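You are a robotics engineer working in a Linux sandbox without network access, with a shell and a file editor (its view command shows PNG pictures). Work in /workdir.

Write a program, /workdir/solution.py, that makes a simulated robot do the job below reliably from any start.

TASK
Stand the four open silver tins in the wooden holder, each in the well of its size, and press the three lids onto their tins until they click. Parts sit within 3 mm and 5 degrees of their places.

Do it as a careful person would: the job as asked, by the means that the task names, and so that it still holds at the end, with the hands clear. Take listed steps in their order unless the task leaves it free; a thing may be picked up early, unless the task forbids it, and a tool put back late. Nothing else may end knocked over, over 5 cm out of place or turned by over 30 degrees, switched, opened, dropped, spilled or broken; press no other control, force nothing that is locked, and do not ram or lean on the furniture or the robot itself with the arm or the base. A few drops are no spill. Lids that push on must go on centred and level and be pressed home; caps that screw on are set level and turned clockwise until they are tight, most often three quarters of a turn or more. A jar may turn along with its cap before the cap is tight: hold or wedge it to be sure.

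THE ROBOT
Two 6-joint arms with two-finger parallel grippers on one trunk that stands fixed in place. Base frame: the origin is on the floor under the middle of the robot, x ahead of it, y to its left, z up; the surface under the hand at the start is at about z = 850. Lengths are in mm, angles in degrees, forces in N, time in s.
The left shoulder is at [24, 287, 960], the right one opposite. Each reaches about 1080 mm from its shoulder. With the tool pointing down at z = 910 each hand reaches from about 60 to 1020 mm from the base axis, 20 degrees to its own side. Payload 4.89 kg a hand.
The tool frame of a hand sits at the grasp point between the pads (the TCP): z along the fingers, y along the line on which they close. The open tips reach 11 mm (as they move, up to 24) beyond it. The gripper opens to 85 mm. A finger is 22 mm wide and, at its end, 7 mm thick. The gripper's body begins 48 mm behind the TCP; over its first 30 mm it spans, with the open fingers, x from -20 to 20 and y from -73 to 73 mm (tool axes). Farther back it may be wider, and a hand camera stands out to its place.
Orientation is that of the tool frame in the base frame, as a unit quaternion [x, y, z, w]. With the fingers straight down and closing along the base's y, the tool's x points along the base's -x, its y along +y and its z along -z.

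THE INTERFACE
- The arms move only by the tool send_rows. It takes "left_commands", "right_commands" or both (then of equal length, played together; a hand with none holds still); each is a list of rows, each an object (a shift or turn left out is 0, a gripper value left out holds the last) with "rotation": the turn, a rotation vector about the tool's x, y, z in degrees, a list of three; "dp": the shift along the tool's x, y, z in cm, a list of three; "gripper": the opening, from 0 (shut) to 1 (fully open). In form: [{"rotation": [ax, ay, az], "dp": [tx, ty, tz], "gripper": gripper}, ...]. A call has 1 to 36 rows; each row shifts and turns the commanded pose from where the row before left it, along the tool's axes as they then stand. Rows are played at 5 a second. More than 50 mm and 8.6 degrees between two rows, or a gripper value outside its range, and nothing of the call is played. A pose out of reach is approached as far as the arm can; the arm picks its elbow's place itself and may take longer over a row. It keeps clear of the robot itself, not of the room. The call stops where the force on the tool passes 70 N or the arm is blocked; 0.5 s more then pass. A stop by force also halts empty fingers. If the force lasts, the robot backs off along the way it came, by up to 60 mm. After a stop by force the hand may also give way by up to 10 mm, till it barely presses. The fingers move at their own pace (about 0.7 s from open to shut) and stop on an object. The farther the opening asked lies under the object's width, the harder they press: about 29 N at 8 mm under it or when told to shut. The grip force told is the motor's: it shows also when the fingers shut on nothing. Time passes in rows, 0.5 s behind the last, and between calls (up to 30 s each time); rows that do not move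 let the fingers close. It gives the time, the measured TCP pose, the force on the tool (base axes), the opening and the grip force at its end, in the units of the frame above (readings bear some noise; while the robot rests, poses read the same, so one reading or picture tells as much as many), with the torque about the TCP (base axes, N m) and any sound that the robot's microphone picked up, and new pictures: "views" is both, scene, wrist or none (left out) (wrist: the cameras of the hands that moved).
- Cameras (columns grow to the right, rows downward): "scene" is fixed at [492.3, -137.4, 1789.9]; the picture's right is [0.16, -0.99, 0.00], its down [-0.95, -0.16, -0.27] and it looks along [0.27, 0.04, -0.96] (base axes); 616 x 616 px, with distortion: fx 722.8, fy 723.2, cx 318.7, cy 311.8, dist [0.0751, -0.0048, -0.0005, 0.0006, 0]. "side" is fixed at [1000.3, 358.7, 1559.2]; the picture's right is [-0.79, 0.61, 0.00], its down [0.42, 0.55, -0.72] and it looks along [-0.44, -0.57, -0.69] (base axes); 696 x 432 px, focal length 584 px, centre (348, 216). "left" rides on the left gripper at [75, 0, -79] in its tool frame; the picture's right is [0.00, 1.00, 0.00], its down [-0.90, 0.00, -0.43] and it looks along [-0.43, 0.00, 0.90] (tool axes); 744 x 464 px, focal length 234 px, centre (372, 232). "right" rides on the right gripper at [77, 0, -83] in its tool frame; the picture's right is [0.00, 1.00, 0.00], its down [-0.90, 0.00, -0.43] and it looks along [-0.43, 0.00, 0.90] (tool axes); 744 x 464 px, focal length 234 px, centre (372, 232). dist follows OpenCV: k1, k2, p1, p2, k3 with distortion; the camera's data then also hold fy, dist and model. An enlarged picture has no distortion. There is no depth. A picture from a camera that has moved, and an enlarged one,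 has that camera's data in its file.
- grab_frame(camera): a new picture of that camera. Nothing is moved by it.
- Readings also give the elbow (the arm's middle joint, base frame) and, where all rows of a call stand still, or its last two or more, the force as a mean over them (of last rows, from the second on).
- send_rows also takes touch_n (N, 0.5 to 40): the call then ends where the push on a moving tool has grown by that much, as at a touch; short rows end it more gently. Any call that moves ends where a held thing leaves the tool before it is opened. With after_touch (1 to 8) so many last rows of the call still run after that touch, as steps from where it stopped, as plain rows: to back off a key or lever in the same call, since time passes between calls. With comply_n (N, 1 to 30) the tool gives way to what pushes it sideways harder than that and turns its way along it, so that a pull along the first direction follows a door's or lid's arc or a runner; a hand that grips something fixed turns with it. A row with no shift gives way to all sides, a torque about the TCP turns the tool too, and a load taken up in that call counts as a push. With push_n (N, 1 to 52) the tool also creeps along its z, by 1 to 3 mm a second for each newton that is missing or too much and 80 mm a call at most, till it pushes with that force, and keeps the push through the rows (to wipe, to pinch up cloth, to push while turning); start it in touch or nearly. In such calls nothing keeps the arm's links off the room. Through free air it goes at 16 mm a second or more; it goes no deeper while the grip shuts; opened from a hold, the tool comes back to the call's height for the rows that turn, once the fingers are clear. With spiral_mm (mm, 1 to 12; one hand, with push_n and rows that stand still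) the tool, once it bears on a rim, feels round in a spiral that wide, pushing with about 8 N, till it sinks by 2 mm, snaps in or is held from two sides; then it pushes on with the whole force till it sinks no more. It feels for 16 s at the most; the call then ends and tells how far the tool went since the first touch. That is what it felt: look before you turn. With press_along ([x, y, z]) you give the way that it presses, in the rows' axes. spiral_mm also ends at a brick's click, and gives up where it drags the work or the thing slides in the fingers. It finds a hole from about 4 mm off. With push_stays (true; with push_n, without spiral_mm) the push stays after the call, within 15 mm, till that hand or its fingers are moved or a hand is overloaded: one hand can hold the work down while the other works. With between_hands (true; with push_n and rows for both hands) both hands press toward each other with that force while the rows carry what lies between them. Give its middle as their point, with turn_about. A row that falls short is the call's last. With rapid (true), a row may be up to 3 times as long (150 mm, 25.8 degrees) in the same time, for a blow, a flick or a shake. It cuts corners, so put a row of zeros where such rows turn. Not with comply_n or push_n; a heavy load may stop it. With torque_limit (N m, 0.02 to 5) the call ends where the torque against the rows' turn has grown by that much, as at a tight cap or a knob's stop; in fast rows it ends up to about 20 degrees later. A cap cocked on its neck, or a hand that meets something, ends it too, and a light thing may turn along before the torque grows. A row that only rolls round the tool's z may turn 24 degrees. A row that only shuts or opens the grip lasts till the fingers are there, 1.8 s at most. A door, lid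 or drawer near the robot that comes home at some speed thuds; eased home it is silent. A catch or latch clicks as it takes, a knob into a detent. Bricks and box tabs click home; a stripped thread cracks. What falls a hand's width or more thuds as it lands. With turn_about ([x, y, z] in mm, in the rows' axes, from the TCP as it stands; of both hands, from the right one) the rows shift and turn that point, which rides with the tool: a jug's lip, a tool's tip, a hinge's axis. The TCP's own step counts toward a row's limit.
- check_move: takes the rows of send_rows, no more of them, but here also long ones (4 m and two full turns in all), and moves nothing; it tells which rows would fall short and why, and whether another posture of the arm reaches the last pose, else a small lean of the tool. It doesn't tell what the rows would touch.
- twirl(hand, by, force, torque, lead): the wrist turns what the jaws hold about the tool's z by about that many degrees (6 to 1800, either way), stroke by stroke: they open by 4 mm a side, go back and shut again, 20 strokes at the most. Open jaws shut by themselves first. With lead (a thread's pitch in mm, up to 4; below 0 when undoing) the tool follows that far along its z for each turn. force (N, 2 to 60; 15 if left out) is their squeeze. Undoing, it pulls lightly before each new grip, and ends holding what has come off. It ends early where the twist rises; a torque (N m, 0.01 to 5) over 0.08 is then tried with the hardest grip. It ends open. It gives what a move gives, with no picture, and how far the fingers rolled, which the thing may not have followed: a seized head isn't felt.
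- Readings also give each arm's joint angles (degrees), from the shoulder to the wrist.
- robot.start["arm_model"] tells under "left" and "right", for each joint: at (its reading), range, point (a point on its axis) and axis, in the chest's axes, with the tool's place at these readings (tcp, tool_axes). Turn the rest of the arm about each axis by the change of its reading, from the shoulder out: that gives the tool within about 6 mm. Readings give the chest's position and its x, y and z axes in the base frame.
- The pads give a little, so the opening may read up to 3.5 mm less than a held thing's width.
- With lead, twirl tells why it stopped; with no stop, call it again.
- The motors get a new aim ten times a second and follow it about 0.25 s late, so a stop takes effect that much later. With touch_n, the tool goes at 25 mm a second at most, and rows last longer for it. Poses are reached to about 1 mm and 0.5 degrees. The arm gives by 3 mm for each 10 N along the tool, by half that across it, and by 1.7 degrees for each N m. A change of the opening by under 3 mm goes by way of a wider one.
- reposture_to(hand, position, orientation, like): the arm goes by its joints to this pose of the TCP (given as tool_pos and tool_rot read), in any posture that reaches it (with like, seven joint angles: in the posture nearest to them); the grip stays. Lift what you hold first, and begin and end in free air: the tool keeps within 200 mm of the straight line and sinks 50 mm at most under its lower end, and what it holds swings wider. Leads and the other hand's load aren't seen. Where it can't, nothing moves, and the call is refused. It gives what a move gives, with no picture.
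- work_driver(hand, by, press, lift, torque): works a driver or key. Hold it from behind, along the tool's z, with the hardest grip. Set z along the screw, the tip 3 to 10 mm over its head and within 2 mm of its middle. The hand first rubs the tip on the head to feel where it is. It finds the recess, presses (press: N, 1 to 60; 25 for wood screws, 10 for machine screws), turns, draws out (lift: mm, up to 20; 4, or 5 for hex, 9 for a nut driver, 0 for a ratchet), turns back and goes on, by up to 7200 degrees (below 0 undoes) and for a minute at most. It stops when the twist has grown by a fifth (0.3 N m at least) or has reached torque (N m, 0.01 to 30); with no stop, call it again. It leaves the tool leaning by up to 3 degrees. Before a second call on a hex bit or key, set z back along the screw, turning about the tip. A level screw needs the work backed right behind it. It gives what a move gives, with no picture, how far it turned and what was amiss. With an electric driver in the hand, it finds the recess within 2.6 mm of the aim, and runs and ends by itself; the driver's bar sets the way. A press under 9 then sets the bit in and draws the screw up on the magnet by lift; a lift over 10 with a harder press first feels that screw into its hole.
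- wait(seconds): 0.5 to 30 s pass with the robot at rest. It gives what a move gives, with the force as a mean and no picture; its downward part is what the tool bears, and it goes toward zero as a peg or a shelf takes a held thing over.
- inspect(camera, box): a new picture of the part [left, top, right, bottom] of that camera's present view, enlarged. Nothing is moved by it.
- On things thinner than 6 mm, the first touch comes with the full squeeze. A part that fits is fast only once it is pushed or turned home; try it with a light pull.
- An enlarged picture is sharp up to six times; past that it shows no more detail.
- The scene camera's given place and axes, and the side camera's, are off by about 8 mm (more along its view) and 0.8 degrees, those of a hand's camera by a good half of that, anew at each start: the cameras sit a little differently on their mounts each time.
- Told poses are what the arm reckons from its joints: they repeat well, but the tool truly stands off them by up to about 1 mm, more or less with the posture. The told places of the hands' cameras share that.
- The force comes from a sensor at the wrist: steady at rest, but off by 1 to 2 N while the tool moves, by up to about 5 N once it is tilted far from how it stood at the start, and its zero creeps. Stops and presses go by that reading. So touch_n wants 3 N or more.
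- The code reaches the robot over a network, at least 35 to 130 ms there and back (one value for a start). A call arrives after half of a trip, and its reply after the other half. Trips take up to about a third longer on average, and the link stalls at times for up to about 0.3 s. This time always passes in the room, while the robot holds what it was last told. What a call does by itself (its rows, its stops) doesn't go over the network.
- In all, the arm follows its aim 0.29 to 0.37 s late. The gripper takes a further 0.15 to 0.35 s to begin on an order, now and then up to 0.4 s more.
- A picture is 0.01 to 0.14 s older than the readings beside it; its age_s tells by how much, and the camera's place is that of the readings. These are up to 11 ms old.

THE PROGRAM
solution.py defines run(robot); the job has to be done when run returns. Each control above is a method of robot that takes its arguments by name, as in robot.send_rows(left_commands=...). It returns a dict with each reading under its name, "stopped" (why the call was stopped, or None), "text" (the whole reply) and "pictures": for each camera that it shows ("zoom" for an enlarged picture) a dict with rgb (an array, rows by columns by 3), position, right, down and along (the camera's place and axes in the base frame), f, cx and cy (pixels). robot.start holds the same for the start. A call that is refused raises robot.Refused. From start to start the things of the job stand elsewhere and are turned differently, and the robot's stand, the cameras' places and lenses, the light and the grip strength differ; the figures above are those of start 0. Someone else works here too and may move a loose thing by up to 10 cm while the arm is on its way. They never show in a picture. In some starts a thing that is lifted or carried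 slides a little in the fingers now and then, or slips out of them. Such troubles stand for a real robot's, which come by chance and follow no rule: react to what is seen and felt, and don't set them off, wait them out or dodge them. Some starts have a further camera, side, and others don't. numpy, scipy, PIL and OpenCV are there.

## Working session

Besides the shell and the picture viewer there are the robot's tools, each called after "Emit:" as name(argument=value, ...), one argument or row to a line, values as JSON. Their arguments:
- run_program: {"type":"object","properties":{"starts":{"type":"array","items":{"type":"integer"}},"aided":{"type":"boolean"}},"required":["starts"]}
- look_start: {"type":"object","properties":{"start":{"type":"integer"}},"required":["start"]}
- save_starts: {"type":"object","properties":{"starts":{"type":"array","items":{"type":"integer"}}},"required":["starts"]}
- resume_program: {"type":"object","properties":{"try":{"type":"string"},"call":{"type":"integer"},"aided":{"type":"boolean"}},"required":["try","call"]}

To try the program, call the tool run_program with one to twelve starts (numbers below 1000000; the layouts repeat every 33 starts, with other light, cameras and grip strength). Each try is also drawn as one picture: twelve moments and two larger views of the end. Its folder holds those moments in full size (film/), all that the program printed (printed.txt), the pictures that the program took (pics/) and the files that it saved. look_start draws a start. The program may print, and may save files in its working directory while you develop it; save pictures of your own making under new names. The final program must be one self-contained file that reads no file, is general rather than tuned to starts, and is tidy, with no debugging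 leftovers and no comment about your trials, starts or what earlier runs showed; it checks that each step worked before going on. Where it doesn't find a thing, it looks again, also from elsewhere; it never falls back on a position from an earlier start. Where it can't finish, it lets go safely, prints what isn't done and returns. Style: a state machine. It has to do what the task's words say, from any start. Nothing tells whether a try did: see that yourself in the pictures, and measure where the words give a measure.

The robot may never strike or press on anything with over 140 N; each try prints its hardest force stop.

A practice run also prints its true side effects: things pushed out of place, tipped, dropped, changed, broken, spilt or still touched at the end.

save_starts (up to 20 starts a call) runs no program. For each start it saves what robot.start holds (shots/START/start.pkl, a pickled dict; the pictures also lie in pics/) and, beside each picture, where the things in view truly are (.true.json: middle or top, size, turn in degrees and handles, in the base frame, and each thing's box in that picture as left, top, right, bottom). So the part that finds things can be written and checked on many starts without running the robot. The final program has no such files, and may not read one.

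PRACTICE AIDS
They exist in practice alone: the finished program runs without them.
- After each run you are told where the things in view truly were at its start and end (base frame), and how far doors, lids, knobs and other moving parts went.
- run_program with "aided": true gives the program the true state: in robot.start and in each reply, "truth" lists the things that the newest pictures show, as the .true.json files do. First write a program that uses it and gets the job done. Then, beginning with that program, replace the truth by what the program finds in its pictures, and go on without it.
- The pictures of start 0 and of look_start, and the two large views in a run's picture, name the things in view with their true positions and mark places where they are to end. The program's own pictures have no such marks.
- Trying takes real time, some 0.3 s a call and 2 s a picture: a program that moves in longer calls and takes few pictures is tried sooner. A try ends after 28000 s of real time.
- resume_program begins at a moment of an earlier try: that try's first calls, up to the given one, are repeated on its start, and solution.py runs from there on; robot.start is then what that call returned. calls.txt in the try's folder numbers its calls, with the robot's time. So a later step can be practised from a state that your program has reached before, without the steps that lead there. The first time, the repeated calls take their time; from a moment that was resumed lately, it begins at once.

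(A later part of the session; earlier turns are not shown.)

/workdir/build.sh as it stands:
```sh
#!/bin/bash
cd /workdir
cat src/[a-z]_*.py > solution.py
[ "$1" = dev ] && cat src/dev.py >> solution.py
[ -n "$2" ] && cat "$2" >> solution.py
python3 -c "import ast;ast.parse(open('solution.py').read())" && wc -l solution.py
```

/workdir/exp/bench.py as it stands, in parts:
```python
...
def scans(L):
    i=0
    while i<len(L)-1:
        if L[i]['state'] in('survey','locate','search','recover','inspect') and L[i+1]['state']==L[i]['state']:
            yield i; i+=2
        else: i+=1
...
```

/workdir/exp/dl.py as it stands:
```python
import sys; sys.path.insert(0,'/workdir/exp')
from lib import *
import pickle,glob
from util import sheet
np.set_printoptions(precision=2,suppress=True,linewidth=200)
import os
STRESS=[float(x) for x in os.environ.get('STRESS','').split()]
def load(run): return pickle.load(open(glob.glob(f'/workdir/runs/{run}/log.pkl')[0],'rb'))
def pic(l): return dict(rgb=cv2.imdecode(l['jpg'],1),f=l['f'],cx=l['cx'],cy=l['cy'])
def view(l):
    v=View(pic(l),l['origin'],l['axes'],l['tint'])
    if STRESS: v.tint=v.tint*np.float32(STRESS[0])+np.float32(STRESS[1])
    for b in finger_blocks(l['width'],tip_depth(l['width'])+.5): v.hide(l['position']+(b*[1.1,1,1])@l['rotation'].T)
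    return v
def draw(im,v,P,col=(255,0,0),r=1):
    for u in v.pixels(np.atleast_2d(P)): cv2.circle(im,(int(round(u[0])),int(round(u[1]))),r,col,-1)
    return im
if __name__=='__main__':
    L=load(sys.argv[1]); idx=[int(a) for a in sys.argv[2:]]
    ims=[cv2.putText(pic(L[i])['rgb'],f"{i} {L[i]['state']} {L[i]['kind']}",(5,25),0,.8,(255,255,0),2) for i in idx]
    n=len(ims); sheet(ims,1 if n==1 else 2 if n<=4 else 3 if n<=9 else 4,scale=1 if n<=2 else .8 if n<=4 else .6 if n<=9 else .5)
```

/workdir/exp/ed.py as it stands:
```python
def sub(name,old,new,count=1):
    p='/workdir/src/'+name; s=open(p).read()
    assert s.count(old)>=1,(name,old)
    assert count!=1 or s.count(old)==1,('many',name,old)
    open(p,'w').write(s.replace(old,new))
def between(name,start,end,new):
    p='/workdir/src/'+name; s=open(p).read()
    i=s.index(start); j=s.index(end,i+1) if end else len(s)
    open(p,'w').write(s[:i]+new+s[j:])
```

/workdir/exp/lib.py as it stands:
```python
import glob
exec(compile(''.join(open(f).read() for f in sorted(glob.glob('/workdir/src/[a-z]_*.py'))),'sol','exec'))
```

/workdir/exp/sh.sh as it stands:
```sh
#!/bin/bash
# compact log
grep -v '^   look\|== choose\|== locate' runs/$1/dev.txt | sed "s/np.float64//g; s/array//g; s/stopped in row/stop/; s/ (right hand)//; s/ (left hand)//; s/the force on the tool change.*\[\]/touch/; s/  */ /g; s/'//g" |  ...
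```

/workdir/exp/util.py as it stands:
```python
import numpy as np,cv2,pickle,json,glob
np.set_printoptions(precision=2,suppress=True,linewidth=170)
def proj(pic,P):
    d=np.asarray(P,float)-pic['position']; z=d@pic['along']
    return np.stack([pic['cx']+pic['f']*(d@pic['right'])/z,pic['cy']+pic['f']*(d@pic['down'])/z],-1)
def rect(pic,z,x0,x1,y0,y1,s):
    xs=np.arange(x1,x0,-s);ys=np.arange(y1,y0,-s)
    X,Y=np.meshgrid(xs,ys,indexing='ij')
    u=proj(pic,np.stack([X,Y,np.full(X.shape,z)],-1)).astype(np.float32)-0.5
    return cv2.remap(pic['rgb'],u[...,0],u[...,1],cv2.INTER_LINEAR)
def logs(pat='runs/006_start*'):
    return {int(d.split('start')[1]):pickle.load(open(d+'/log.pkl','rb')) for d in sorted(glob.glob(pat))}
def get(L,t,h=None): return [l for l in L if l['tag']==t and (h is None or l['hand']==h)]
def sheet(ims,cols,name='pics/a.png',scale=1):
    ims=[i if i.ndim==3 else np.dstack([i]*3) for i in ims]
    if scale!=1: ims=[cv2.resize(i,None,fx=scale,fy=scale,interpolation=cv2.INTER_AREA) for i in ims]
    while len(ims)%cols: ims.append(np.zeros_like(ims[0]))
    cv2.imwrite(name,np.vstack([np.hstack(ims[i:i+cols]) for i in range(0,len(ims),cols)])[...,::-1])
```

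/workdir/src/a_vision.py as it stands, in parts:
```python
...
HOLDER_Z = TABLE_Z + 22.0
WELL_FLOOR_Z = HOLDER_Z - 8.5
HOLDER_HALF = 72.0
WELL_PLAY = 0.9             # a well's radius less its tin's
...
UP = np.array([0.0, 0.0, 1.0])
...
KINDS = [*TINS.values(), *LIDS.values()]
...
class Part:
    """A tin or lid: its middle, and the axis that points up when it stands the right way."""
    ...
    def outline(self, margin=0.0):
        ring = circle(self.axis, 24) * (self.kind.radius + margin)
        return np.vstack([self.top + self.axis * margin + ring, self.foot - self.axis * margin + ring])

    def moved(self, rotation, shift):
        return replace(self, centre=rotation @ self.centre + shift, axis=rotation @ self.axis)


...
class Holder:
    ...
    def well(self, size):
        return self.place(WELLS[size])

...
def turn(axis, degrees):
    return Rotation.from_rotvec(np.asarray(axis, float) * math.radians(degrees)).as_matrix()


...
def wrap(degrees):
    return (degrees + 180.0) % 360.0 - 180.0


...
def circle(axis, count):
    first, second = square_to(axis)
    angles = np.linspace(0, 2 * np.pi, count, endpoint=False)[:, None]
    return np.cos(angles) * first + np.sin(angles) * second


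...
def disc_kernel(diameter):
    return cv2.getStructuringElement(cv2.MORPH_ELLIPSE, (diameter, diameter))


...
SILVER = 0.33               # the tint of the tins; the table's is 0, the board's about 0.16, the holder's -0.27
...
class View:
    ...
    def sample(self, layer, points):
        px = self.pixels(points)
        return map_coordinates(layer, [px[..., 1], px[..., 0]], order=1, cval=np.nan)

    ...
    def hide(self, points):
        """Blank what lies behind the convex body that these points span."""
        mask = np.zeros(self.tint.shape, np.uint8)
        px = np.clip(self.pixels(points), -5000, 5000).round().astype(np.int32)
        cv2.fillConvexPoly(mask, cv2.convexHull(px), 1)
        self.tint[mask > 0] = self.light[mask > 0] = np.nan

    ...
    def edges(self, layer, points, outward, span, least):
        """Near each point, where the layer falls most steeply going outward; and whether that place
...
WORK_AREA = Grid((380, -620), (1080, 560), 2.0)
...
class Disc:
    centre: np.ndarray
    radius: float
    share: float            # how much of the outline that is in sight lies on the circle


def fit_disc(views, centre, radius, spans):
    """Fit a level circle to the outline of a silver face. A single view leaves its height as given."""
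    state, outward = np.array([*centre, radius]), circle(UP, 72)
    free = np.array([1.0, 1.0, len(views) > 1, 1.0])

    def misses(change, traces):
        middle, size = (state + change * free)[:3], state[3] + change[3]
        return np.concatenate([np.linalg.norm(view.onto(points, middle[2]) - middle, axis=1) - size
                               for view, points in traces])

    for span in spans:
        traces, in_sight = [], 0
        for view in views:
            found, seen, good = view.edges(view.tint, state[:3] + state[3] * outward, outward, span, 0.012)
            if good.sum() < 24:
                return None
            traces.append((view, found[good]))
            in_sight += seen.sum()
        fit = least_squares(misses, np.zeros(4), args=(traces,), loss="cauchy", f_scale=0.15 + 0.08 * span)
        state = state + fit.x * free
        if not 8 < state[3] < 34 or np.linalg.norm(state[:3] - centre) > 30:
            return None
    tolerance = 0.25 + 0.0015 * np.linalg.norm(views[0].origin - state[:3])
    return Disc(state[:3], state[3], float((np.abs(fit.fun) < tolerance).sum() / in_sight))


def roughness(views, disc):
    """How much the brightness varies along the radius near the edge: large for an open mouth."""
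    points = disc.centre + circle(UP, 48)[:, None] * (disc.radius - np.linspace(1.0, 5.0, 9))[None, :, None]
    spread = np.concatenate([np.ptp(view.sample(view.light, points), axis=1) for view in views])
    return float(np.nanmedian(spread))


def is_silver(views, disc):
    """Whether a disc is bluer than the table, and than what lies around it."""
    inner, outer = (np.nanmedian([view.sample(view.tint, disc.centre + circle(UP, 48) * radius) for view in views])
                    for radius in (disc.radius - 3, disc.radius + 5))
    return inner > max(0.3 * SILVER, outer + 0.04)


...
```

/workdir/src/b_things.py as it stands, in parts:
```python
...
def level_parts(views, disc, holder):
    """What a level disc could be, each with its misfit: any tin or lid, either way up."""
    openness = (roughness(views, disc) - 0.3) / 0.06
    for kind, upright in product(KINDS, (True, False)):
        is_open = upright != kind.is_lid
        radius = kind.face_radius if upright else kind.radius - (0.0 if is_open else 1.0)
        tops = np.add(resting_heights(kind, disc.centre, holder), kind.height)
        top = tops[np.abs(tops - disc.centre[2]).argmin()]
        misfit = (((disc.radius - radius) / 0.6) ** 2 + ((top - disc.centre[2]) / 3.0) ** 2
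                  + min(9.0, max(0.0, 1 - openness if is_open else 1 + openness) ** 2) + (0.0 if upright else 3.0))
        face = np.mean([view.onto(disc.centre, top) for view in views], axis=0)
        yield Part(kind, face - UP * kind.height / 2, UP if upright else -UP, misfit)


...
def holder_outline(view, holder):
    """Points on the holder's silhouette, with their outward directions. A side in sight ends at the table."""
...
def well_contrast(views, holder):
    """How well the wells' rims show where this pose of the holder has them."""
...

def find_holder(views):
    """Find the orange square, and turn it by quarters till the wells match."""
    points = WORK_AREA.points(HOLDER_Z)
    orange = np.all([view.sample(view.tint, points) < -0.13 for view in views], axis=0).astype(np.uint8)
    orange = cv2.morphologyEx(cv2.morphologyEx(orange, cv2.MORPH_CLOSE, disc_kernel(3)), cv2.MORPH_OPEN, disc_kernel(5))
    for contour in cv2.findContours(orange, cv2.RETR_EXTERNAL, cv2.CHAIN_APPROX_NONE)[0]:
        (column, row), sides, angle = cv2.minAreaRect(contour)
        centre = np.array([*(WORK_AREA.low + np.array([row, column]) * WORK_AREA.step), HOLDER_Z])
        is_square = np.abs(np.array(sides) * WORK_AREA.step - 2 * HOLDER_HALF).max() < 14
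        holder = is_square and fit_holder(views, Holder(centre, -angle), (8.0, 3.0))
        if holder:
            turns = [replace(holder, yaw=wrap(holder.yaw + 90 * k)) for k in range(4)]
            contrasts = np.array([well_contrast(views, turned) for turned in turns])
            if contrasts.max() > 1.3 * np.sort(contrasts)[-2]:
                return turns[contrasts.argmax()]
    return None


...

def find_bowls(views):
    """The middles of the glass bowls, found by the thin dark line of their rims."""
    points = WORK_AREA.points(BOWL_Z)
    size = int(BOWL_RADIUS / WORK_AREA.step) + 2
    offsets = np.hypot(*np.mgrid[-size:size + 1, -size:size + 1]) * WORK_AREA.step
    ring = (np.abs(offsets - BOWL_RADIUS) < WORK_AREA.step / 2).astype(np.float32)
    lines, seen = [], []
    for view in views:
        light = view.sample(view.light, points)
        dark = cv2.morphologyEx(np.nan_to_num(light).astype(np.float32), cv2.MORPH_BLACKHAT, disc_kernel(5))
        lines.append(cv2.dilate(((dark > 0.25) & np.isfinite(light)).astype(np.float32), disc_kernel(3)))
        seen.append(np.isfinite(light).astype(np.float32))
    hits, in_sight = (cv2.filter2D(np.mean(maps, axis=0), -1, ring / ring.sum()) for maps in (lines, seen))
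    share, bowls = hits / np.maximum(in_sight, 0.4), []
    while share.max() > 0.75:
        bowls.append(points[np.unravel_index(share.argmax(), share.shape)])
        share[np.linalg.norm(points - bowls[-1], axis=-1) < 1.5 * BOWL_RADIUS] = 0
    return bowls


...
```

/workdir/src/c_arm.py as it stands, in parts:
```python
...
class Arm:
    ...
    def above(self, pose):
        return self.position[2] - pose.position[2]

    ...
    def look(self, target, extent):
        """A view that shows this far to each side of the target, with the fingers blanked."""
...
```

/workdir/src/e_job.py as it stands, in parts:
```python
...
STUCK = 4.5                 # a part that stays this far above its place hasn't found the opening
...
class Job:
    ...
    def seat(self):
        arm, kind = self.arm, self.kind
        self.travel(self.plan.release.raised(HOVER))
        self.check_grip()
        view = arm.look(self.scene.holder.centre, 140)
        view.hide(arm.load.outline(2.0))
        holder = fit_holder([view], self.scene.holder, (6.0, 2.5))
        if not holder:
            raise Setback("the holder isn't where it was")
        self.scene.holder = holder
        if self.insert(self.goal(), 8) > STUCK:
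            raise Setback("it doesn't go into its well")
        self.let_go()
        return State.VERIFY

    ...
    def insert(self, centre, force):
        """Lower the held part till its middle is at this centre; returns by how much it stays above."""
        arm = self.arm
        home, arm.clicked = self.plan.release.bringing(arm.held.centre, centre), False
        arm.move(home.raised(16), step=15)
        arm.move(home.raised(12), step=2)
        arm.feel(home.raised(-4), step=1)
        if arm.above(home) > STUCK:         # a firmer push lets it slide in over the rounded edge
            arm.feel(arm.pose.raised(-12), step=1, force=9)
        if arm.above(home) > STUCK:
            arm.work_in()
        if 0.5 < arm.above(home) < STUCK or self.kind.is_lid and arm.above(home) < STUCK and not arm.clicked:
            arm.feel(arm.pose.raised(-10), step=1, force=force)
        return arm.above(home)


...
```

View /workdir/pics/a.png

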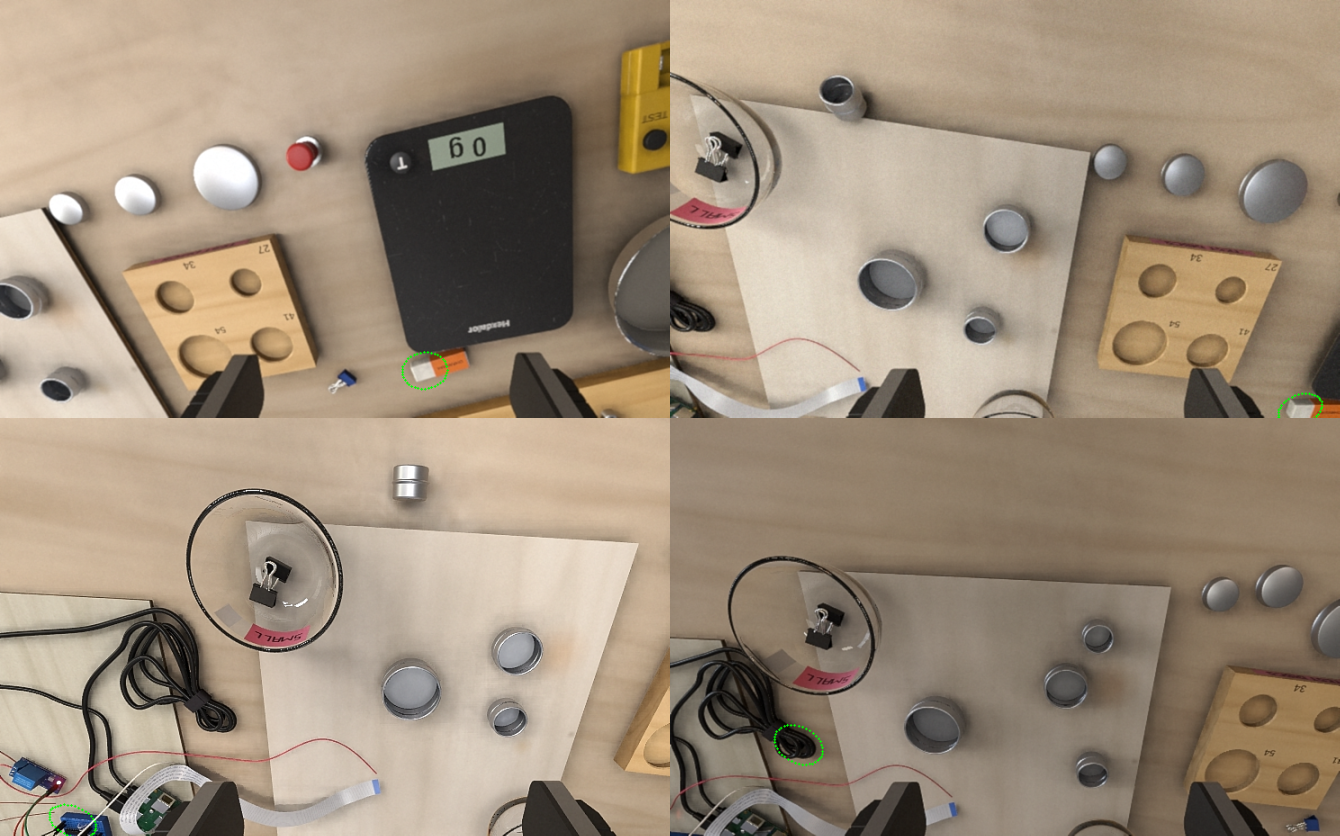

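```bash
cd /workdir && cat > /tmp/e.py <<'E'
import sys; sys.path.insert(0,'exp')
from ed import *
sub('a_vision.py','''    share: float            # how much of the outline that is in sight lies on the circle
''','''    share: float            # how much of the outline that is in sight lies on the circle
    coverage: float         # and how much of the whole outline does
''')
sub('a_vision.py','''    tolerance = 0.25 + 0.0015 * np.linalg.norm(views[0].origin - state[:3])
    return Disc(state[:3], state[3], float((np.abs(fit.fun) < tolerance).sum() / in_sight))
''','''    on_circle = np.sum(np.abs(fit.fun) < 0.25 + 0.0015 * np.linalg.norm(views[0].origin - state[:3]))
    return Disc(state[:3], state[3], on_circle / in_sight, on_circle / (len(views) * len(outward)))
''')
sub('a_vision.py','return inner > max(0.3 * SILVER, outer + 0.04)','return max(0.3 * SILVER, outer + 0.04) < inner < 2 * SILVER')
sub('b_things.py','''    openness = (roughness(views, disc) - 0.3) / 0.06
''','''    openness = (roughness(views, disc) - 0.3) / 0.06
    doubt = min(6.0, max(0.0, (0.88 - disc.coverage) / 0.07) ** 2)
''')
sub('b_things.py','''        misfit = (((disc.radius - radius) / 0.6) ** 2 + ((top - disc.centre[2]) / 3.0) ** 2
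''','''        misfit = (doubt + ((disc.radius - radius) / 0.6) ** 2 + ((top - disc.centre[2]) / 3.0) ** 2
''')
between('b_things.py','def find_holder','def find_bowls','''def orange_squares(views):
    """The squares of the holder's size that are more orange than the table, by one measure or another."""
    tints = np.array([view.sample(view.tint, WORK_AREA.points(HOLDER_Z)) for view in views])
    for limit in (-0.13, -0.08, -0.19, -0.03, -0.25):
        mask = cv2.morphologyEx((tints < limit).all(0).astype(np.uint8), cv2.MORPH_CLOSE, disc_kernel(3))
        mask = cv2.morphologyEx(mask, cv2.MORPH_OPEN, disc_kernel(5))
        for contour in cv2.findContours(mask, cv2.RETR_EXTERNAL, cv2.CHAIN_APPROX_NONE)[0]:
            (column, row), sides, angle = cv2.minAreaRect(contour)
            if np.abs(np.array(sides) * WORK_AREA.step - 2 * HOLDER_HALF).max() < 14:
                yield Holder(np.array([*(WORK_AREA.low + np.array([row, column]) * WORK_AREA.step), HOLDER_Z]), -angle)


def find_holder(views):
    """Find the orange square, and turn it by quarters till the wells match."""
    for holder in filter(None, (fit_holder(views, square, (8.0, 3.0)) for square in orange_squares(views))):
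        turns = [replace(holder, yaw=wrap(holder.yaw + 90 * k)) for k in range(4)]
        contrasts = np.array([well_contrast(views, turned) for turned in turns])
        if contrasts.max() > 1.3 * np.sort(contrasts)[-2]:
            return turns[contrasts.argmax()]
    return None


def fit_holder(views, holder, spans):
    """Refine the holder's pose on its silhouette against the table; what the views leave open stays as given."""
    for span in spans:
        found, outward, in_sight = [], [], 0
        for view in views:
            points, normals = holder_outline(view, holder)
            edge, seen, good = view.edges(-view.tint, points, normals, span, 0.012)
            found.append(edge[good])
            outward.append(normals[good])
            in_sight += seen.sum()
        found, outward = np.vstack(found), np.vstack(outward)

        def misses(change):
            normals = outward @ turn(UP, change[2]).T
            return np.append(np.sum((found - holder.centre - [*change[:2], 0.0]) * normals, axis=1) - HOLDER_HALF,
                             0.3 * change)

        fit = least_squares(misses, np.zeros(3), loss="cauchy", f_scale=0.2 + 0.1 * span)
        holder = Holder(holder.centre + [*fit.x[:2], 0.0], holder.yaw + fit.x[2])
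    return holder if np.sum(np.abs(fit.fun[:-3]) < 1.5) > max(16, 0.5 * in_sight) else None


''')
sub('e_job.py','view = arm.look(self.scene.holder.centre, 140)','view = arm.look(self.scene.holder.centre, 190)')
E
python3 /tmp/e.py && cat > exp/t13.py <<'E'
import sys; sys.path.insert(0,'exp')
import warnings; warnings.filterwarnings('ignore')
from dl import *
import dl
from bench import scans
import lib
res=[]; nf=0;ns=0
for p in sorted(glob.glob('runs/009_*')+glob.glob('runs/010_*')):
    r=p[5:]; L=load(r); H=None; S=set(scans(L)); row=[]
    for i,l in enumerate(L):
        if i in S and (i<8 or l['state']=='inspect'):
            h=find_holder([view(L[i]),view(L[i+1])]); H=h or H
            if l['state']=='inspect' or i==4: row.append('%s:%s'%(l['state'][:3],h and round(h.yaw,1)))
        if l['state']=='seat' and l['extent']>100 and H:
            v=view(l); k=[k for k in KINDS if str(k)==l['kind']][0]
            v.hide(Part(k,*l['held']).moved(l['rotation'],l['position']).outline(2.))
            h=fit_holder([v],H,(6.,2.5))
            if h:
                P,N=holder_outline(v,h); e,seen,good=v.edges(-v.tint,P,N,2.5,.012); d=np.abs(np.sum((e-h.centre)*N,1)-72)
                row.append('(%.1f %.1f %.1f|%d/%d)'%(*(h.centre-H.centre)[:2],h.yaw-H.yaw,(good&(d<1.5)).sum(),seen.sum()))
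            else: row.append(f'None@{i}')
            fp=sum(fit_holder([v],Holder(H.centre+[*s,0],H.yaw+y),(6.,2.5)) is not None for s,y in [((30,0),0),((0,30),0),((-25,25),0),((0,0),15),((-60,-40),5)])
            nf+=fp; ns+=5
    print(r,' '.join(row))
print('false accepts',nf,ns)
E
python3 exp/t13.py
```

```text
009_start0 sur:-0.0 (-1.6 2.2 -0.4|27/44) (-1.4 0.2 0.3|41/41) (-0.9 -0.2 -0.4|30/40) (-0.7 1.5 0.1|37/39) ins:-0.2
009_start17 sur:-0.1 (-0.4 -0.7 0.1|38/38) (-0.5 -0.4 0.2|36/37) (-0.2 -0.6 0.0|38/43) (-0.1 -1.3 -0.1|43/43) ins:-0.1
009_start9 sur:-0.1 (-2.3 1.8 -0.7|34/42) (4.0 4.6 -7.5|40/42) (4.1 3.3 -7.7|38/44) (4.9 3.5 -7.7|39/44) ins:-9.2
010_start1 sur:0.0 (0.4 -1.6 0.4|40/40) (0.3 -1.1 -0.1|39/40) (0.3 -2.1 -0.0|45/48) (0.0 -0.8 0.6|39/39) ins:-0.1
010_start10 sur:-0.2 (-1.2 1.5 0.2|42/42) (-0.8 0.3 0.2|40/41) (-0.1 0.6 0.2|32/39) (-0.3 1.1 0.1|40/42) ins:-0.2
010_start11 sur:-0.4 (-2.1 1.6 -0.3|35/38) (-0.6 1.7 0.4|32/39) (-1.2 0.4 0.1|37/39) (-0.0 2.5 0.6|38/40) ins:-0.2
010_start14 sur:-0.0 (-1.3 -1.4 -0.2|41/42) (-2.3 -2.2 0.2|40/40) (-2.3 -2.5 -0.2|42/44) (-1.4 -1.2 -0.1|38/39) ins:-0.1
010_start15 sur:0.1 (-2.0 0.2 -0.5|35/41) (-1.9 0.6 -0.5|29/41) (-2.0 0.3 -0.4|40/41) (-1.7 0.2 0.1|42/42) (-0.9 -0.7 -0.3|31/39) (-0.7 -1.4 -0.2|31/41) ins:-0.1
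010_start2 sur:0.2 (-0.3 -2.1 -0.1|42/42) (-0.5 -0.9 0.2|38/39) (0.5 -3.4 -0.1|41/44) (0.8 -2.6 0.3|37/41) ins:-0.1
010_start3 sur:0.2 (0.1 -1.7 1.1|33/37) (-1.8 -1.5 0.4|28/37) (-2.0 -2.6 0.2|37/39) (-1.2 -1.1 0.3|36/39) ins:-0.0
010_start4 sur:-0.1 (0.0 -0.4 -0.4|32/42) (-0.4 -1.0 0.1|36/37) (-0.2 -1.3 0.0|33/41) (0.0 -0.3 0.2|37/37) ins:-0.2
010_start5 sur:-0.2 (-0.5 0.6 -0.2|42/42) (1.0 0.7 -0.6|41/47) (0.4 0.4 0.0|35/38) (0.9 0.5 0.1|40/43) ins:-0.3
010_start6 sur:0.0 (0.5 0.8 -0.3|31/38) (0.2 0.6 0.1|42/42) (0.8 1.1 0.0|38/39) (1.2 -0.5 -0.1|31/39) (0.6 1.3 0.5|34/40) ins:0.0
010_start7 sur:0.0 (1.0 0.1 -0.0|27/41) (1.1 -0.5 -0.3|37/38) (2.4 0.0 0.3|30/37) (1.7 1.1 -0.0|37/38) ins:-0.2
010_start8 sur:-0.4 (-0.4 -0.6 0.4|40/40) (-0.2 0.1 0.4|39/39) (-0.0 -0.2 0.5|39/39) (-0.1 -0.1 0.5|39/39) (-0.1 -0.3 0.5|39/39) (-0.3 -0.6 0.6|40/40) (-0.2 -0.5 0.6|39/39) (-0.4 -0.3 0.6|39/39) (-0.2 -0.8 0.5|41/41) ins:-0.3
false accepts 101 340
```

```bash
cd /workdir && cat > exp/t14.py <<'E'
import sys; sys.path.insert(0,'exp')
import warnings; warnings.filterwarnings('ignore')
from dl import *
from bench import scans
T=[];F=[];W=[]
def stats(v,h):
    P,N=holder_outline(v,h); e,seen,good=v.edges(-v.tint,P,N,2.5,.012); d=np.abs(np.sum((e-h.centre)*N,1)-72)
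    a=(good&(d<1.5)).reshape(4,-1).sum(1); s=seen.reshape(4,-1).sum(1)
    return a,s
for p in sorted(glob.glob('runs/009_*')+glob.glob('runs/010_*')):
    r=p[5:]; L=load(r); H=None; S=set(scans(L)); row=[]
    for i,l in enumerate(L):
        if i in S and i<8: H=find_holder([view(L[i]),view(L[i+1])]) or H
        if l['state']=='seat' and l['extent']>100 and H:
            v=view(l); k=[k for k in KINDS if str(k)==l['kind']][0]
            v.hide(Part(k,*l['held']).moved(l['rotation'],l['position']).outline(2.))
            h=fit_holder([v],H,(6.,2.5)); a,s=stats(v,h); T.append([min((a/s)[s>=8]),a.sum()/s.sum(),well_contrast([v],h)])
            if T[-1][0]<.5: W.append((r,i,a,s))
            for s,y in [((30,0),0),((0,30),0),((-25,25),0),((0,0),15),((-60,-40),5)]:
                h=fit_holder([v],Holder(H.centre+[*s,0],H.yaw+y),(6.,2.5))
                if h and np.linalg.norm(h.centre-H.centre)>10:
                    a,s=stats(v,h); F.append([min((a/s)[s>=8]),a.sum()/s.sum(),well_contrast([v],h)])
print(np.percentile(T,[0,5,20,50],axis=0)); print(len(F),np.percentile(F,[50,80,95,100],axis=0))
for w in W: print(w)
E
python3 exp/t14.py
```

```text
[[0.   0.61 0.52]
 [0.21 0.75 0.57]
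 [0.67 0.82 0.62]
 [0.92 0.95 0.69]]
79 [[0.29 0.6  0.12]
 [0.44 0.68 0.15]
 [0.82 0.74 0.2 ]
 [0.85 0.89 0.25]]
('009_start0', 13, array([ 1, 18,  8,  0]), array([ 3, 18,  8, 15]))
('009_start9', 13, array([ 2, 18,  7,  7]), array([ 2, 18,  7, 15]))
('009_start9', 48, array([ 7,  3, 18, 11]), array([ 7,  8, 18, 11]))
('010_start11', 25, array([ 4, 11, 15,  2]), array([ 4, 11, 15,  9]))
('010_start15', 25, array([ 1, 18,  7,  3]), array([ 1, 18,  7, 15]))
('010_start15', 61, array([ 2,  1, 11, 17]), array([ 4,  9, 11, 17]))
('010_start4', 16, array([10, 14,  4,  4]), array([10, 14,  4, 14]))
('010_start5', 23, array([12, 14,  3, 12]), array([12, 14,  8, 13]))
('010_start7', 13, array([ 0,  1, 10, 16]), array([ 0, 15, 10, 16]))
```

```bash
cd /workdir && grep -c "'touch_n': 9" runs/010_*/dev.txt | tr '\n' ' '; echo; grep -c "spiral" runs/010_*/dev.txt | tr '\n' ' '; echo; for s in 1 3 7 14; do exp/sh.sh 010_start$s | grep -A6 "== seat" | grep "holder\|touch_n\|disc" | cut -c1-110| head -14; done; python3 exp/dl.py 009_start0 13 25 37 49
```

```text
runs/010_start1/dev.txt:0 runs/010_start10/dev.txt:0 runs/010_start11/dev.txt:0 runs/010_start14/dev.txt:0 runs/010_start15/dev.txt:0 runs/010_start2/dev.txt:1 runs/010_start3/dev.txt:1 runs/010_start4/dev.txt:0 runs/010_start5/dev.txt:2 runs/010_start6/dev.txt:1 runs/010_start7/dev.txt:0 runs/010_start8/dev.txt:0 
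runs/010_start1/dev.txt:0 runs/010_start10/dev.txt:0 runs/010_start11/dev.txt:0 runs/010_start14/dev.txt:0 runs/010_start15/dev.txt:0 runs/010_start2/dev.txt:0 runs/010_start3/dev.txt:1 runs/010_start4/dev.txt:0 runs/010_start5/dev.txt:0 runs/010_start6/dev.txt:0 runs/010_start7/dev.txt:0 runs/010_start8/dev.txt:0 
 holder (([874.7, 95.4, 872. ]), (0.4))
 call 55 left {touch_n: 4.0} [913.2, 59.2, 895.8] F [1.1, 0.1, 0.7] w 53.2 stop 16: touch
 disc (([-0.2, -0. , 0. ]), r 26.32/26.60 sh 0.97, ([910.8, 59.6, 887.5]))
 holder (([874.6, 95.9, 872. ]), (-0.06))
 call 79 left {touch_n: 4.0} [910.6, 131.6, 899.4] F [0.5, -0.1, 0.5] w 40.0 stop 17: touch
 disc (([-0.7, -0.6, 0. ]), r 19.80/20.00 sh 1.00, ([909.9, 131.3, 882.5]))
 holder (([874.6, 95. , 872. ]), (-0.04))
 call 101 right {touch_n: 4.0} [840.6, 60.0, 899.1] F [-1.4, -0.6, 1.2] w 32.8 stop 18: touch
 disc (([0.1, 0.2, 0. ]), r 16.23/16.40 sh 0.99, ([838.7, 59.3, 884.5]))
 holder (([874.4, 96.3, 872. ]), (0.61))
 call 124 left {touch_n: 4.0} [840.9, 131.4, 898.4] F [0.8, 0.2, 0.6] w 26.3 stop 18: touch
 disc (([0.6, 0.1, 0. ]), r 12.94/13.10 sh 0.97, ([838.5, 132. , 884.5]))
 holder (([776.1, 145.3, 872. ]), (0.83))
 call 39 left {touch_n: 4.0} [813.1, 109.1, 903.6] F [-0.9, -0.2, -0.1] w 52.7 stop 8: touch
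 call 40 left {touch_n: 9} [812.7, 109.1, 902.7] F [-0.7, -0.5, 0.9] w 52.7 stop 7: touch
 holder (([774.2, 145.5, 872. ]), (0.1))
 call 62 left {touch_n: 4.0} [810.5, 180.9, 896.5] F [-0.1, -0.2, 0.9] w 39.4 stop 16: touch
 disc (([ 0.2, -1.4, 0. ]), r 19.78/20.00 sh 1.00, ([810.3, 180.1, 882.5]))
 holder (([774. , 144.4, 872. ]), (-0.0))
 call 85 right {touch_n: 4.0} [737.6, 108.7, 897.1] F [0.1, -0.1, 1.2] w 32.6 stop 18: touch
 disc (([-0.7, -0.1, 0. ]), r 16.23/16.40 sh 1.00, ([737.3, 108.3, 884.5]))
 holder (([774.8, 144.6, 872. ]), (0.08))
 call 108 left {touch_n: 4.0} [739.9, 180.3, 898.2] F [0.4, -0.5, 0.8] w 25.8 stop 15: touch
 call 109 left {touch_n: 8} [739.9, 180.3, 898.2] F [-0.1, -0.1, 2.2] w 25.8 stop 6: touch
 holder (([774.3, 44.9, 872. ]), (0.01))
 call 37 right {touch_n: 4.0} [809.7, 8.7, 894.6] F [-0.5, 0.6, 0.4] w 53.2 stop 16: touch
 disc (([ 0.3, -0.2, 0. ]), r 26.52/26.60 sh 0.97, ([810.5, 8.8, 887.5]))
 holder (([774.3, 44.3, 872. ]), (-0.23))
 call 61 left {touch_n: 4.0} [811.0, 80.1, 897.6] F [0.6, 0.5, 0.7] w 40.1 stop 16: touch
 disc (([ 0.1, -0.3, 0. ]), r 19.83/20.00 sh 0.99, ([810.6, 79.8, 882.5]))
 holder (([775.9, 45.2, 872. ]), (0.71))
 call 84 right {touch_n: 4.0} [740.7, 8.9, 897.1] F [-0.1, 0.0, 0.4] w 32.5 stop 16: touch
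 disc (([-0.6, 0.1, 0. ]), r 16.30/16.40 sh 0.99, ([739.8, 8.9, 884.5]))
 holder (([774.9, 46. , 872. ]), (0.01))
 call 107 left {touch_n: 4.0} [737.9, 81.6, 898.7] F [0.6, 0.3, 0.6] w 26.0 stop 16: touch
 disc (([-0.7, -0.4, 0. ]), r 12.99/13.10 sh 1.00, ([738.3, 81.5, 884.5]))
 holder (([825.5, 145.4, 872. ]), (-0.19))
 call 55 left {touch_n: 4.0} [861.6, 109.5, 895.0] F [-0.4, 0.0, 0.7] w 53.2 stop 17: touch
 disc (([-0.2, 0.3, 0. ]), r 26.45/26.60 sh 0.97, ([861.2, 109.6, 887.5]))
 holder (([824.5, 144.6, 872. ]), (0.27))
 call 79 left {touch_n: 4.0} [860.5, 180.7, 897.6] F [-0.7, 0.1, 0.1] w 40.0 stop 16: touch
 disc (([-0.3, 0. , 0. ]), r 19.81/20.00 sh 1.00, ([860. , 180.8, 882.5]))
 holder (([824.5, 144.2, 872. ]), (-0.07))
 call 102 right {touch_n: 4.0} [788.0, 107.4, 898.0] F [-0.2, 0.1, 1.4] w 32.8 stop 16: touch
 disc (([ 0.3, -0.4, 0. ]), r 16.23/16.40 sh 0.99, ([788.8, 107.9, 884.5]))
 holder (([825.4, 145.6, 872. ]), (-0.12))
 call 125 left {touch_n: 4.0} [789.1, 181.8, 897.9] F [-0.6, -0.2, -0.1] w 26.5 stop 16: touch
 disc (([-0.5, -0.3, 0. ]), r 12.96/13.10 sh 0.97, ([789. , 181.4, 884.5]))
```

View /workdir/pics/a.png

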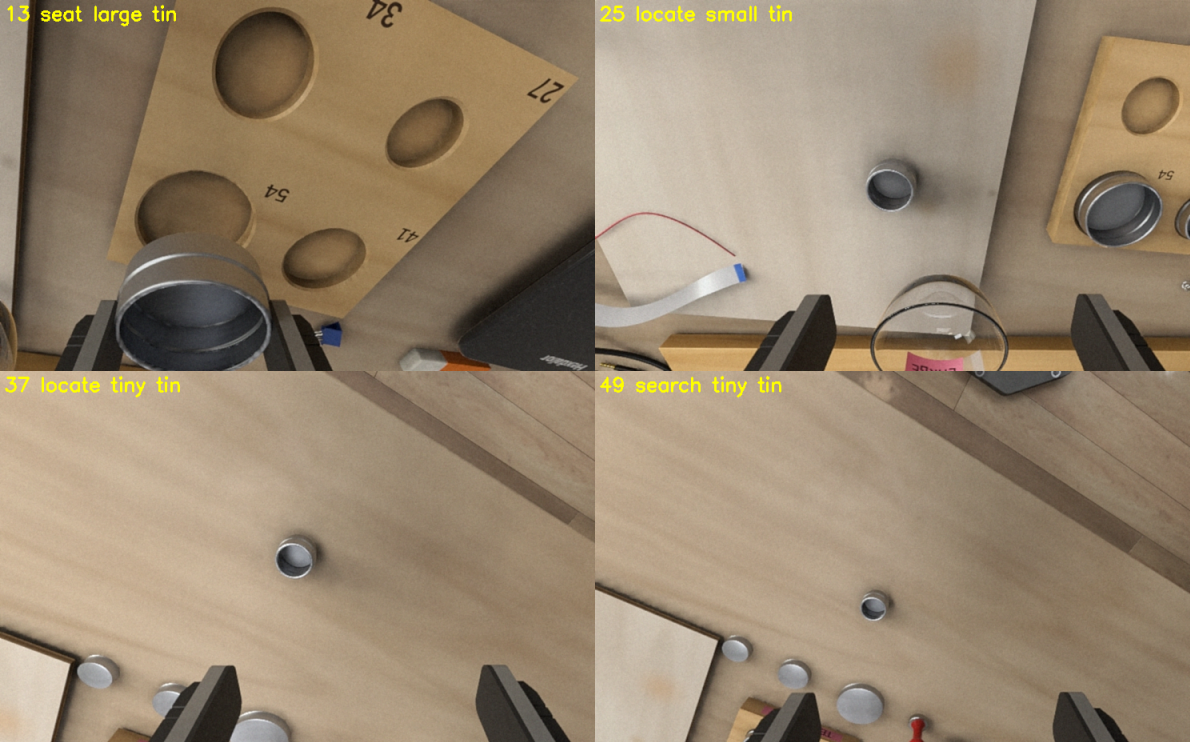

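```bash
cd /workdir && cat > exp/t15.py <<'E'
import sys; sys.path.insert(0,'exp')
import warnings; warnings.filterwarnings('ignore')
from dl import *
from bench import scans
A=[];B=[];C=[];D=[];SC=[]
def fit_well(view,centre,radius,spans=(2.5,1.2)):
    outward=circle(UP,72)
    for span in spans:
        found,seen,good=view.edges(-view.light,centre+outward*radius,outward,span,0.05)
        P=found[good]
        fit=least_squares(lambda s:np.append(np.linalg.norm(P[:,:2]-centre[:2]-s,axis=1)-radius,.3*s),np.zeros(2),loss='cauchy',f_scale=.3)
        centre=centre+[*fit.x,0]
    return centre,(np.abs(fit.fun[:-2])<.4).sum(),seen.sum(),np.median(fit.fun[:-2])
for p in sorted(glob.glob('runs/009_*')+glob.glob('runs/010_*')):
    r=p[5:]; L=load(r); H=None; S=set(scans(L)); row=[]
    if r=='009_start9': continue
    for i,l in enumerate(L):
        if i in S and (i<8 or l['state']=='inspect'):
            V=[view(L[i]),view(L[i+1])]; h=find_holder(V); H=h or H
            if h: SC.append(sorted(well_contrast(V,replace(h,yaw=h.yaw+90*k)) for k in range(4))[2:])
        if l['state']=='seat' and l['extent']>100 and H:
            v=view(l); k=[k for k in KINDS if str(k)==l['kind']][0]
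            v.hide(Part(k,*l['held']).moved(l['rotation'],l['position']).outline(2.))
            h=fit_holder([v],H,(6.,2.5)); T=Holder(np.array([round((H.centre[0]-25)/50)*50+25,round((H.centre[1]-45)/50)*50+45,872.]),0)
            w,n,s,m=fit_well(v,h.well(k.size),k.radius+WELL_PLAY)
            A.append((h.well(k.size)-T.well(k.size))[:2]); B.append((w-T.well(k.size))[:2]); C.append((n,s,m,k.radius))
            j=next((j for j in range(i,min(len(L),i+2)) if L[j]['state']=='verify'),None)
            if j:
                d=fit_disc([view(L[j])],T.well(k.size)*[1,1,0]+[0,0,WELL_FLOOR_Z+k.height],k.face_radius,(5,2,1))
                if d: D.append([*(h.well(k.size)-d.centre)[:2],*(w-d.centre)[:2]])
A,B,C,D=map(np.array,(A,B,C,D))
print('outline',A.mean(0),A.std(0),np.abs(A).max(0)); print('rim',B.mean(0),B.std(0),np.abs(B).max(0)); print('vs tin',D.mean(0),D.std(0),np.abs(D).max(0))
for r in sorted(set(C[:,3])): print(r,C[C[:,3]==r].mean(0),C[C[:,3]==r].min(0))
SC=np.array(SC); print(SC.min(0),SC.max(0),(SC[:,1]/SC[:,0]).min())
E
python3 exp/t15.py
```

```text
outline [-0.52  0.08] [0.73 0.75] [2.59 2.27]
rim [-1.06 -0.24] [0.52 0.9 ] [2.13 2.17]
vs tin [ 0.21  0.29 -0.35  0.13] [0.51 0.55 0.72 0.84] [1.19 1.76 1.77 1.74]
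13.4 [41.69 49.85 -0.13 13.4 ] [32.   45.   -0.19 13.4 ]
16.7 [34.54 45.38 -0.08 16.7 ] [29.   40.   -0.14 16.7 ]
20.2 [34.32 40.55 -0.06 20.2 ] [29.   35.   -0.19 20.2 ]
26.7 [31.5  37.88 -0.06 26.7 ] [26.   32.   -0.11 26.7 ]
[0.12 0.27] [0.31 0.7 ] 1.6373049027234057
```

```bash
cd /workdir && cat > /tmp/e.py <<'E'
import sys; sys.path.insert(0,'exp')
from ed import *
between('b_things.py','def find_holder','def fit_holder','''def find_holder(views):
    return next(filter(None, (fit_holder(views, square, (8.0, 3.0)) for square in orange_squares(views))), None)


''')
sub('b_things.py','''    """Refine the holder's pose on its silhouette against the table; what the views leave open stays as given."""
''','''    """Refine the holder's pose on its silhouette against the table, and turn it by quarters till the wells
    match; None if they don't. What the views leave open stays as given."""
''')
sub('b_things.py','''    return holder if np.sum(np.abs(fit.fun[:-3]) < 1.5) > max(16, 0.5 * in_sight) else None
''','''    if np.sum(np.abs(fit.fun[:-3]) < 1.5) < max(16, 0.5 * in_sight):
        return None
    turns = [replace(holder, yaw=wrap(holder.yaw + 90 * k)) for k in range(4)]
    contrasts = np.array([well_contrast(views, turned) for turned in turns])
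    return turns[contrasts.argmax()] if contrasts.max() > max(0.2, 1.3 * np.sort(contrasts)[-2]) else None
''')
sub('e_job.py','''        if 0.5 < arm.above(home) < STUCK or self.kind.is_lid and arm.above(home) < STUCK and not arm.clicked:
''','''        needs_push = arm.above(home) > 0.5 or (self.kind.is_lid and not arm.clicked)
        if needs_push and arm.above(home) < STUCK:
''')
E
python3 /tmp/e.py && python3 exp/t13.py | tail -7; STRESS="0.7 0.06" python3 exp/t13.py | cut -c1-60 | tail -16 | tr '\n' ';'
```

```text
010_start3 sur:0.2 (0.1 -1.7 1.1|33/37) (-1.8 -1.5 0.4|28/37) (-2.0 -2.6 0.2|37/39) (-1.2 -1.1 0.3|36/39) ins:-0.0
010_start4 sur:-0.1 (0.0 -0.4 -0.4|32/42) (-0.4 -1.0 0.1|36/37) (-0.2 -1.3 0.0|33/41) (0.0 -0.3 0.2|37/37) ins:-0.2
010_start5 sur:-0.2 (-0.5 0.6 -0.2|42/42) (1.0 0.7 -0.6|41/47) (0.4 0.4 0.0|35/38) (0.9 0.5 0.1|40/43) ins:-0.3
010_start6 sur:0.0 (0.5 0.8 -0.3|31/38) (0.2 0.6 0.1|42/42) (0.8 1.1 0.0|38/39) (1.2 -0.5 -0.1|31/39) (0.6 1.3 0.5|34/40) ins:0.0
010_start7 sur:0.0 (1.0 0.1 -0.0|27/41) (1.1 -0.5 -0.3|37/38) (2.4 0.0 0.3|30/37) (1.7 1.1 -0.0|37/38) ins:-0.2
010_start8 sur:-0.4 (-0.4 -0.6 0.4|40/40) (-0.2 0.1 0.4|39/39) (-0.0 -0.2 0.5|39/39) (-0.1 -0.1 0.5|39/39) (-0.1 -0.3 0.5|39/39) (-0.3 -0.6 0.6|40/40) (-0.2 -0.5 0.6|39/39) (-0.4 -0.3 0.6|39/39) (-0.2 -0.8 0.5|41/41) ins:-0.3
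false accepts 22 340
009_start0 sur:-0.0 (-1.6 2.2 -0.4|27/44) (-1.4 0.2 0.3|41/4;009_start17 sur:-0.1 (-0.4 -0.7 0.1|38/38) (-0.5 -0.4 0.2|36;009_start9 sur:-0.1 (-2.3 1.8 -0.7|34/42) (4.0 4.7 -7.5|40/4;010_start1 sur:0.0 (0.4 -1.6 0.4|40/40) (0.3 -1.1 -0.1|39/40;010_start10 sur:-0.2 (-1.2 1.5 0.2|42/42) (-0.8 0.3 0.2|40/4;010_start11 sur:-0.4 (-2.1 1.6 -0.3|35/38) (-0.5 1.8 0.3|30/;010_start14 sur:-0.0 (-0.3 -0.4 -0.1|41/42) (-1.3 -1.2 0.3|4;010_start15 sur:0.1 (-2.0 0.2 -0.5|35/41) (-1.9 0.6 -0.5|29/;010_start2 sur:0.2 (-0.3 -2.0 -0.1|42/42) (-0.5 -0.9 0.2|38/;010_start3 sur:0.2 (0.1 -1.7 1.0|33/37) (-1.8 -1.5 0.3|28/37;010_start4 sur:-0.1 (0.0 -0.4 -0.4|32/42) (-0.4 -1.0 0.1|36/;010_start5 sur:-0.2 (-0.5 0.6 -0.2|42/42) (1.0 0.7 -0.6|41/4;010_start6 sur:0.0 (0.5 0.8 -0.3|31/38) (0.2 0.6 0.1|42/42) ;010_start7 sur:0.0 (1.0 0.1 -0.0|27/41) (1.1 -0.5 -0.3|37/38;010_start8 sur:-0.4 (-0.4 -0.6 0.4|40/40) (-0.2 0.1 0.4|39/3;false accepts 29 340;
```

```bash
cd /workdir && ./build.sh dev
```

```text
1452 solution.py
```

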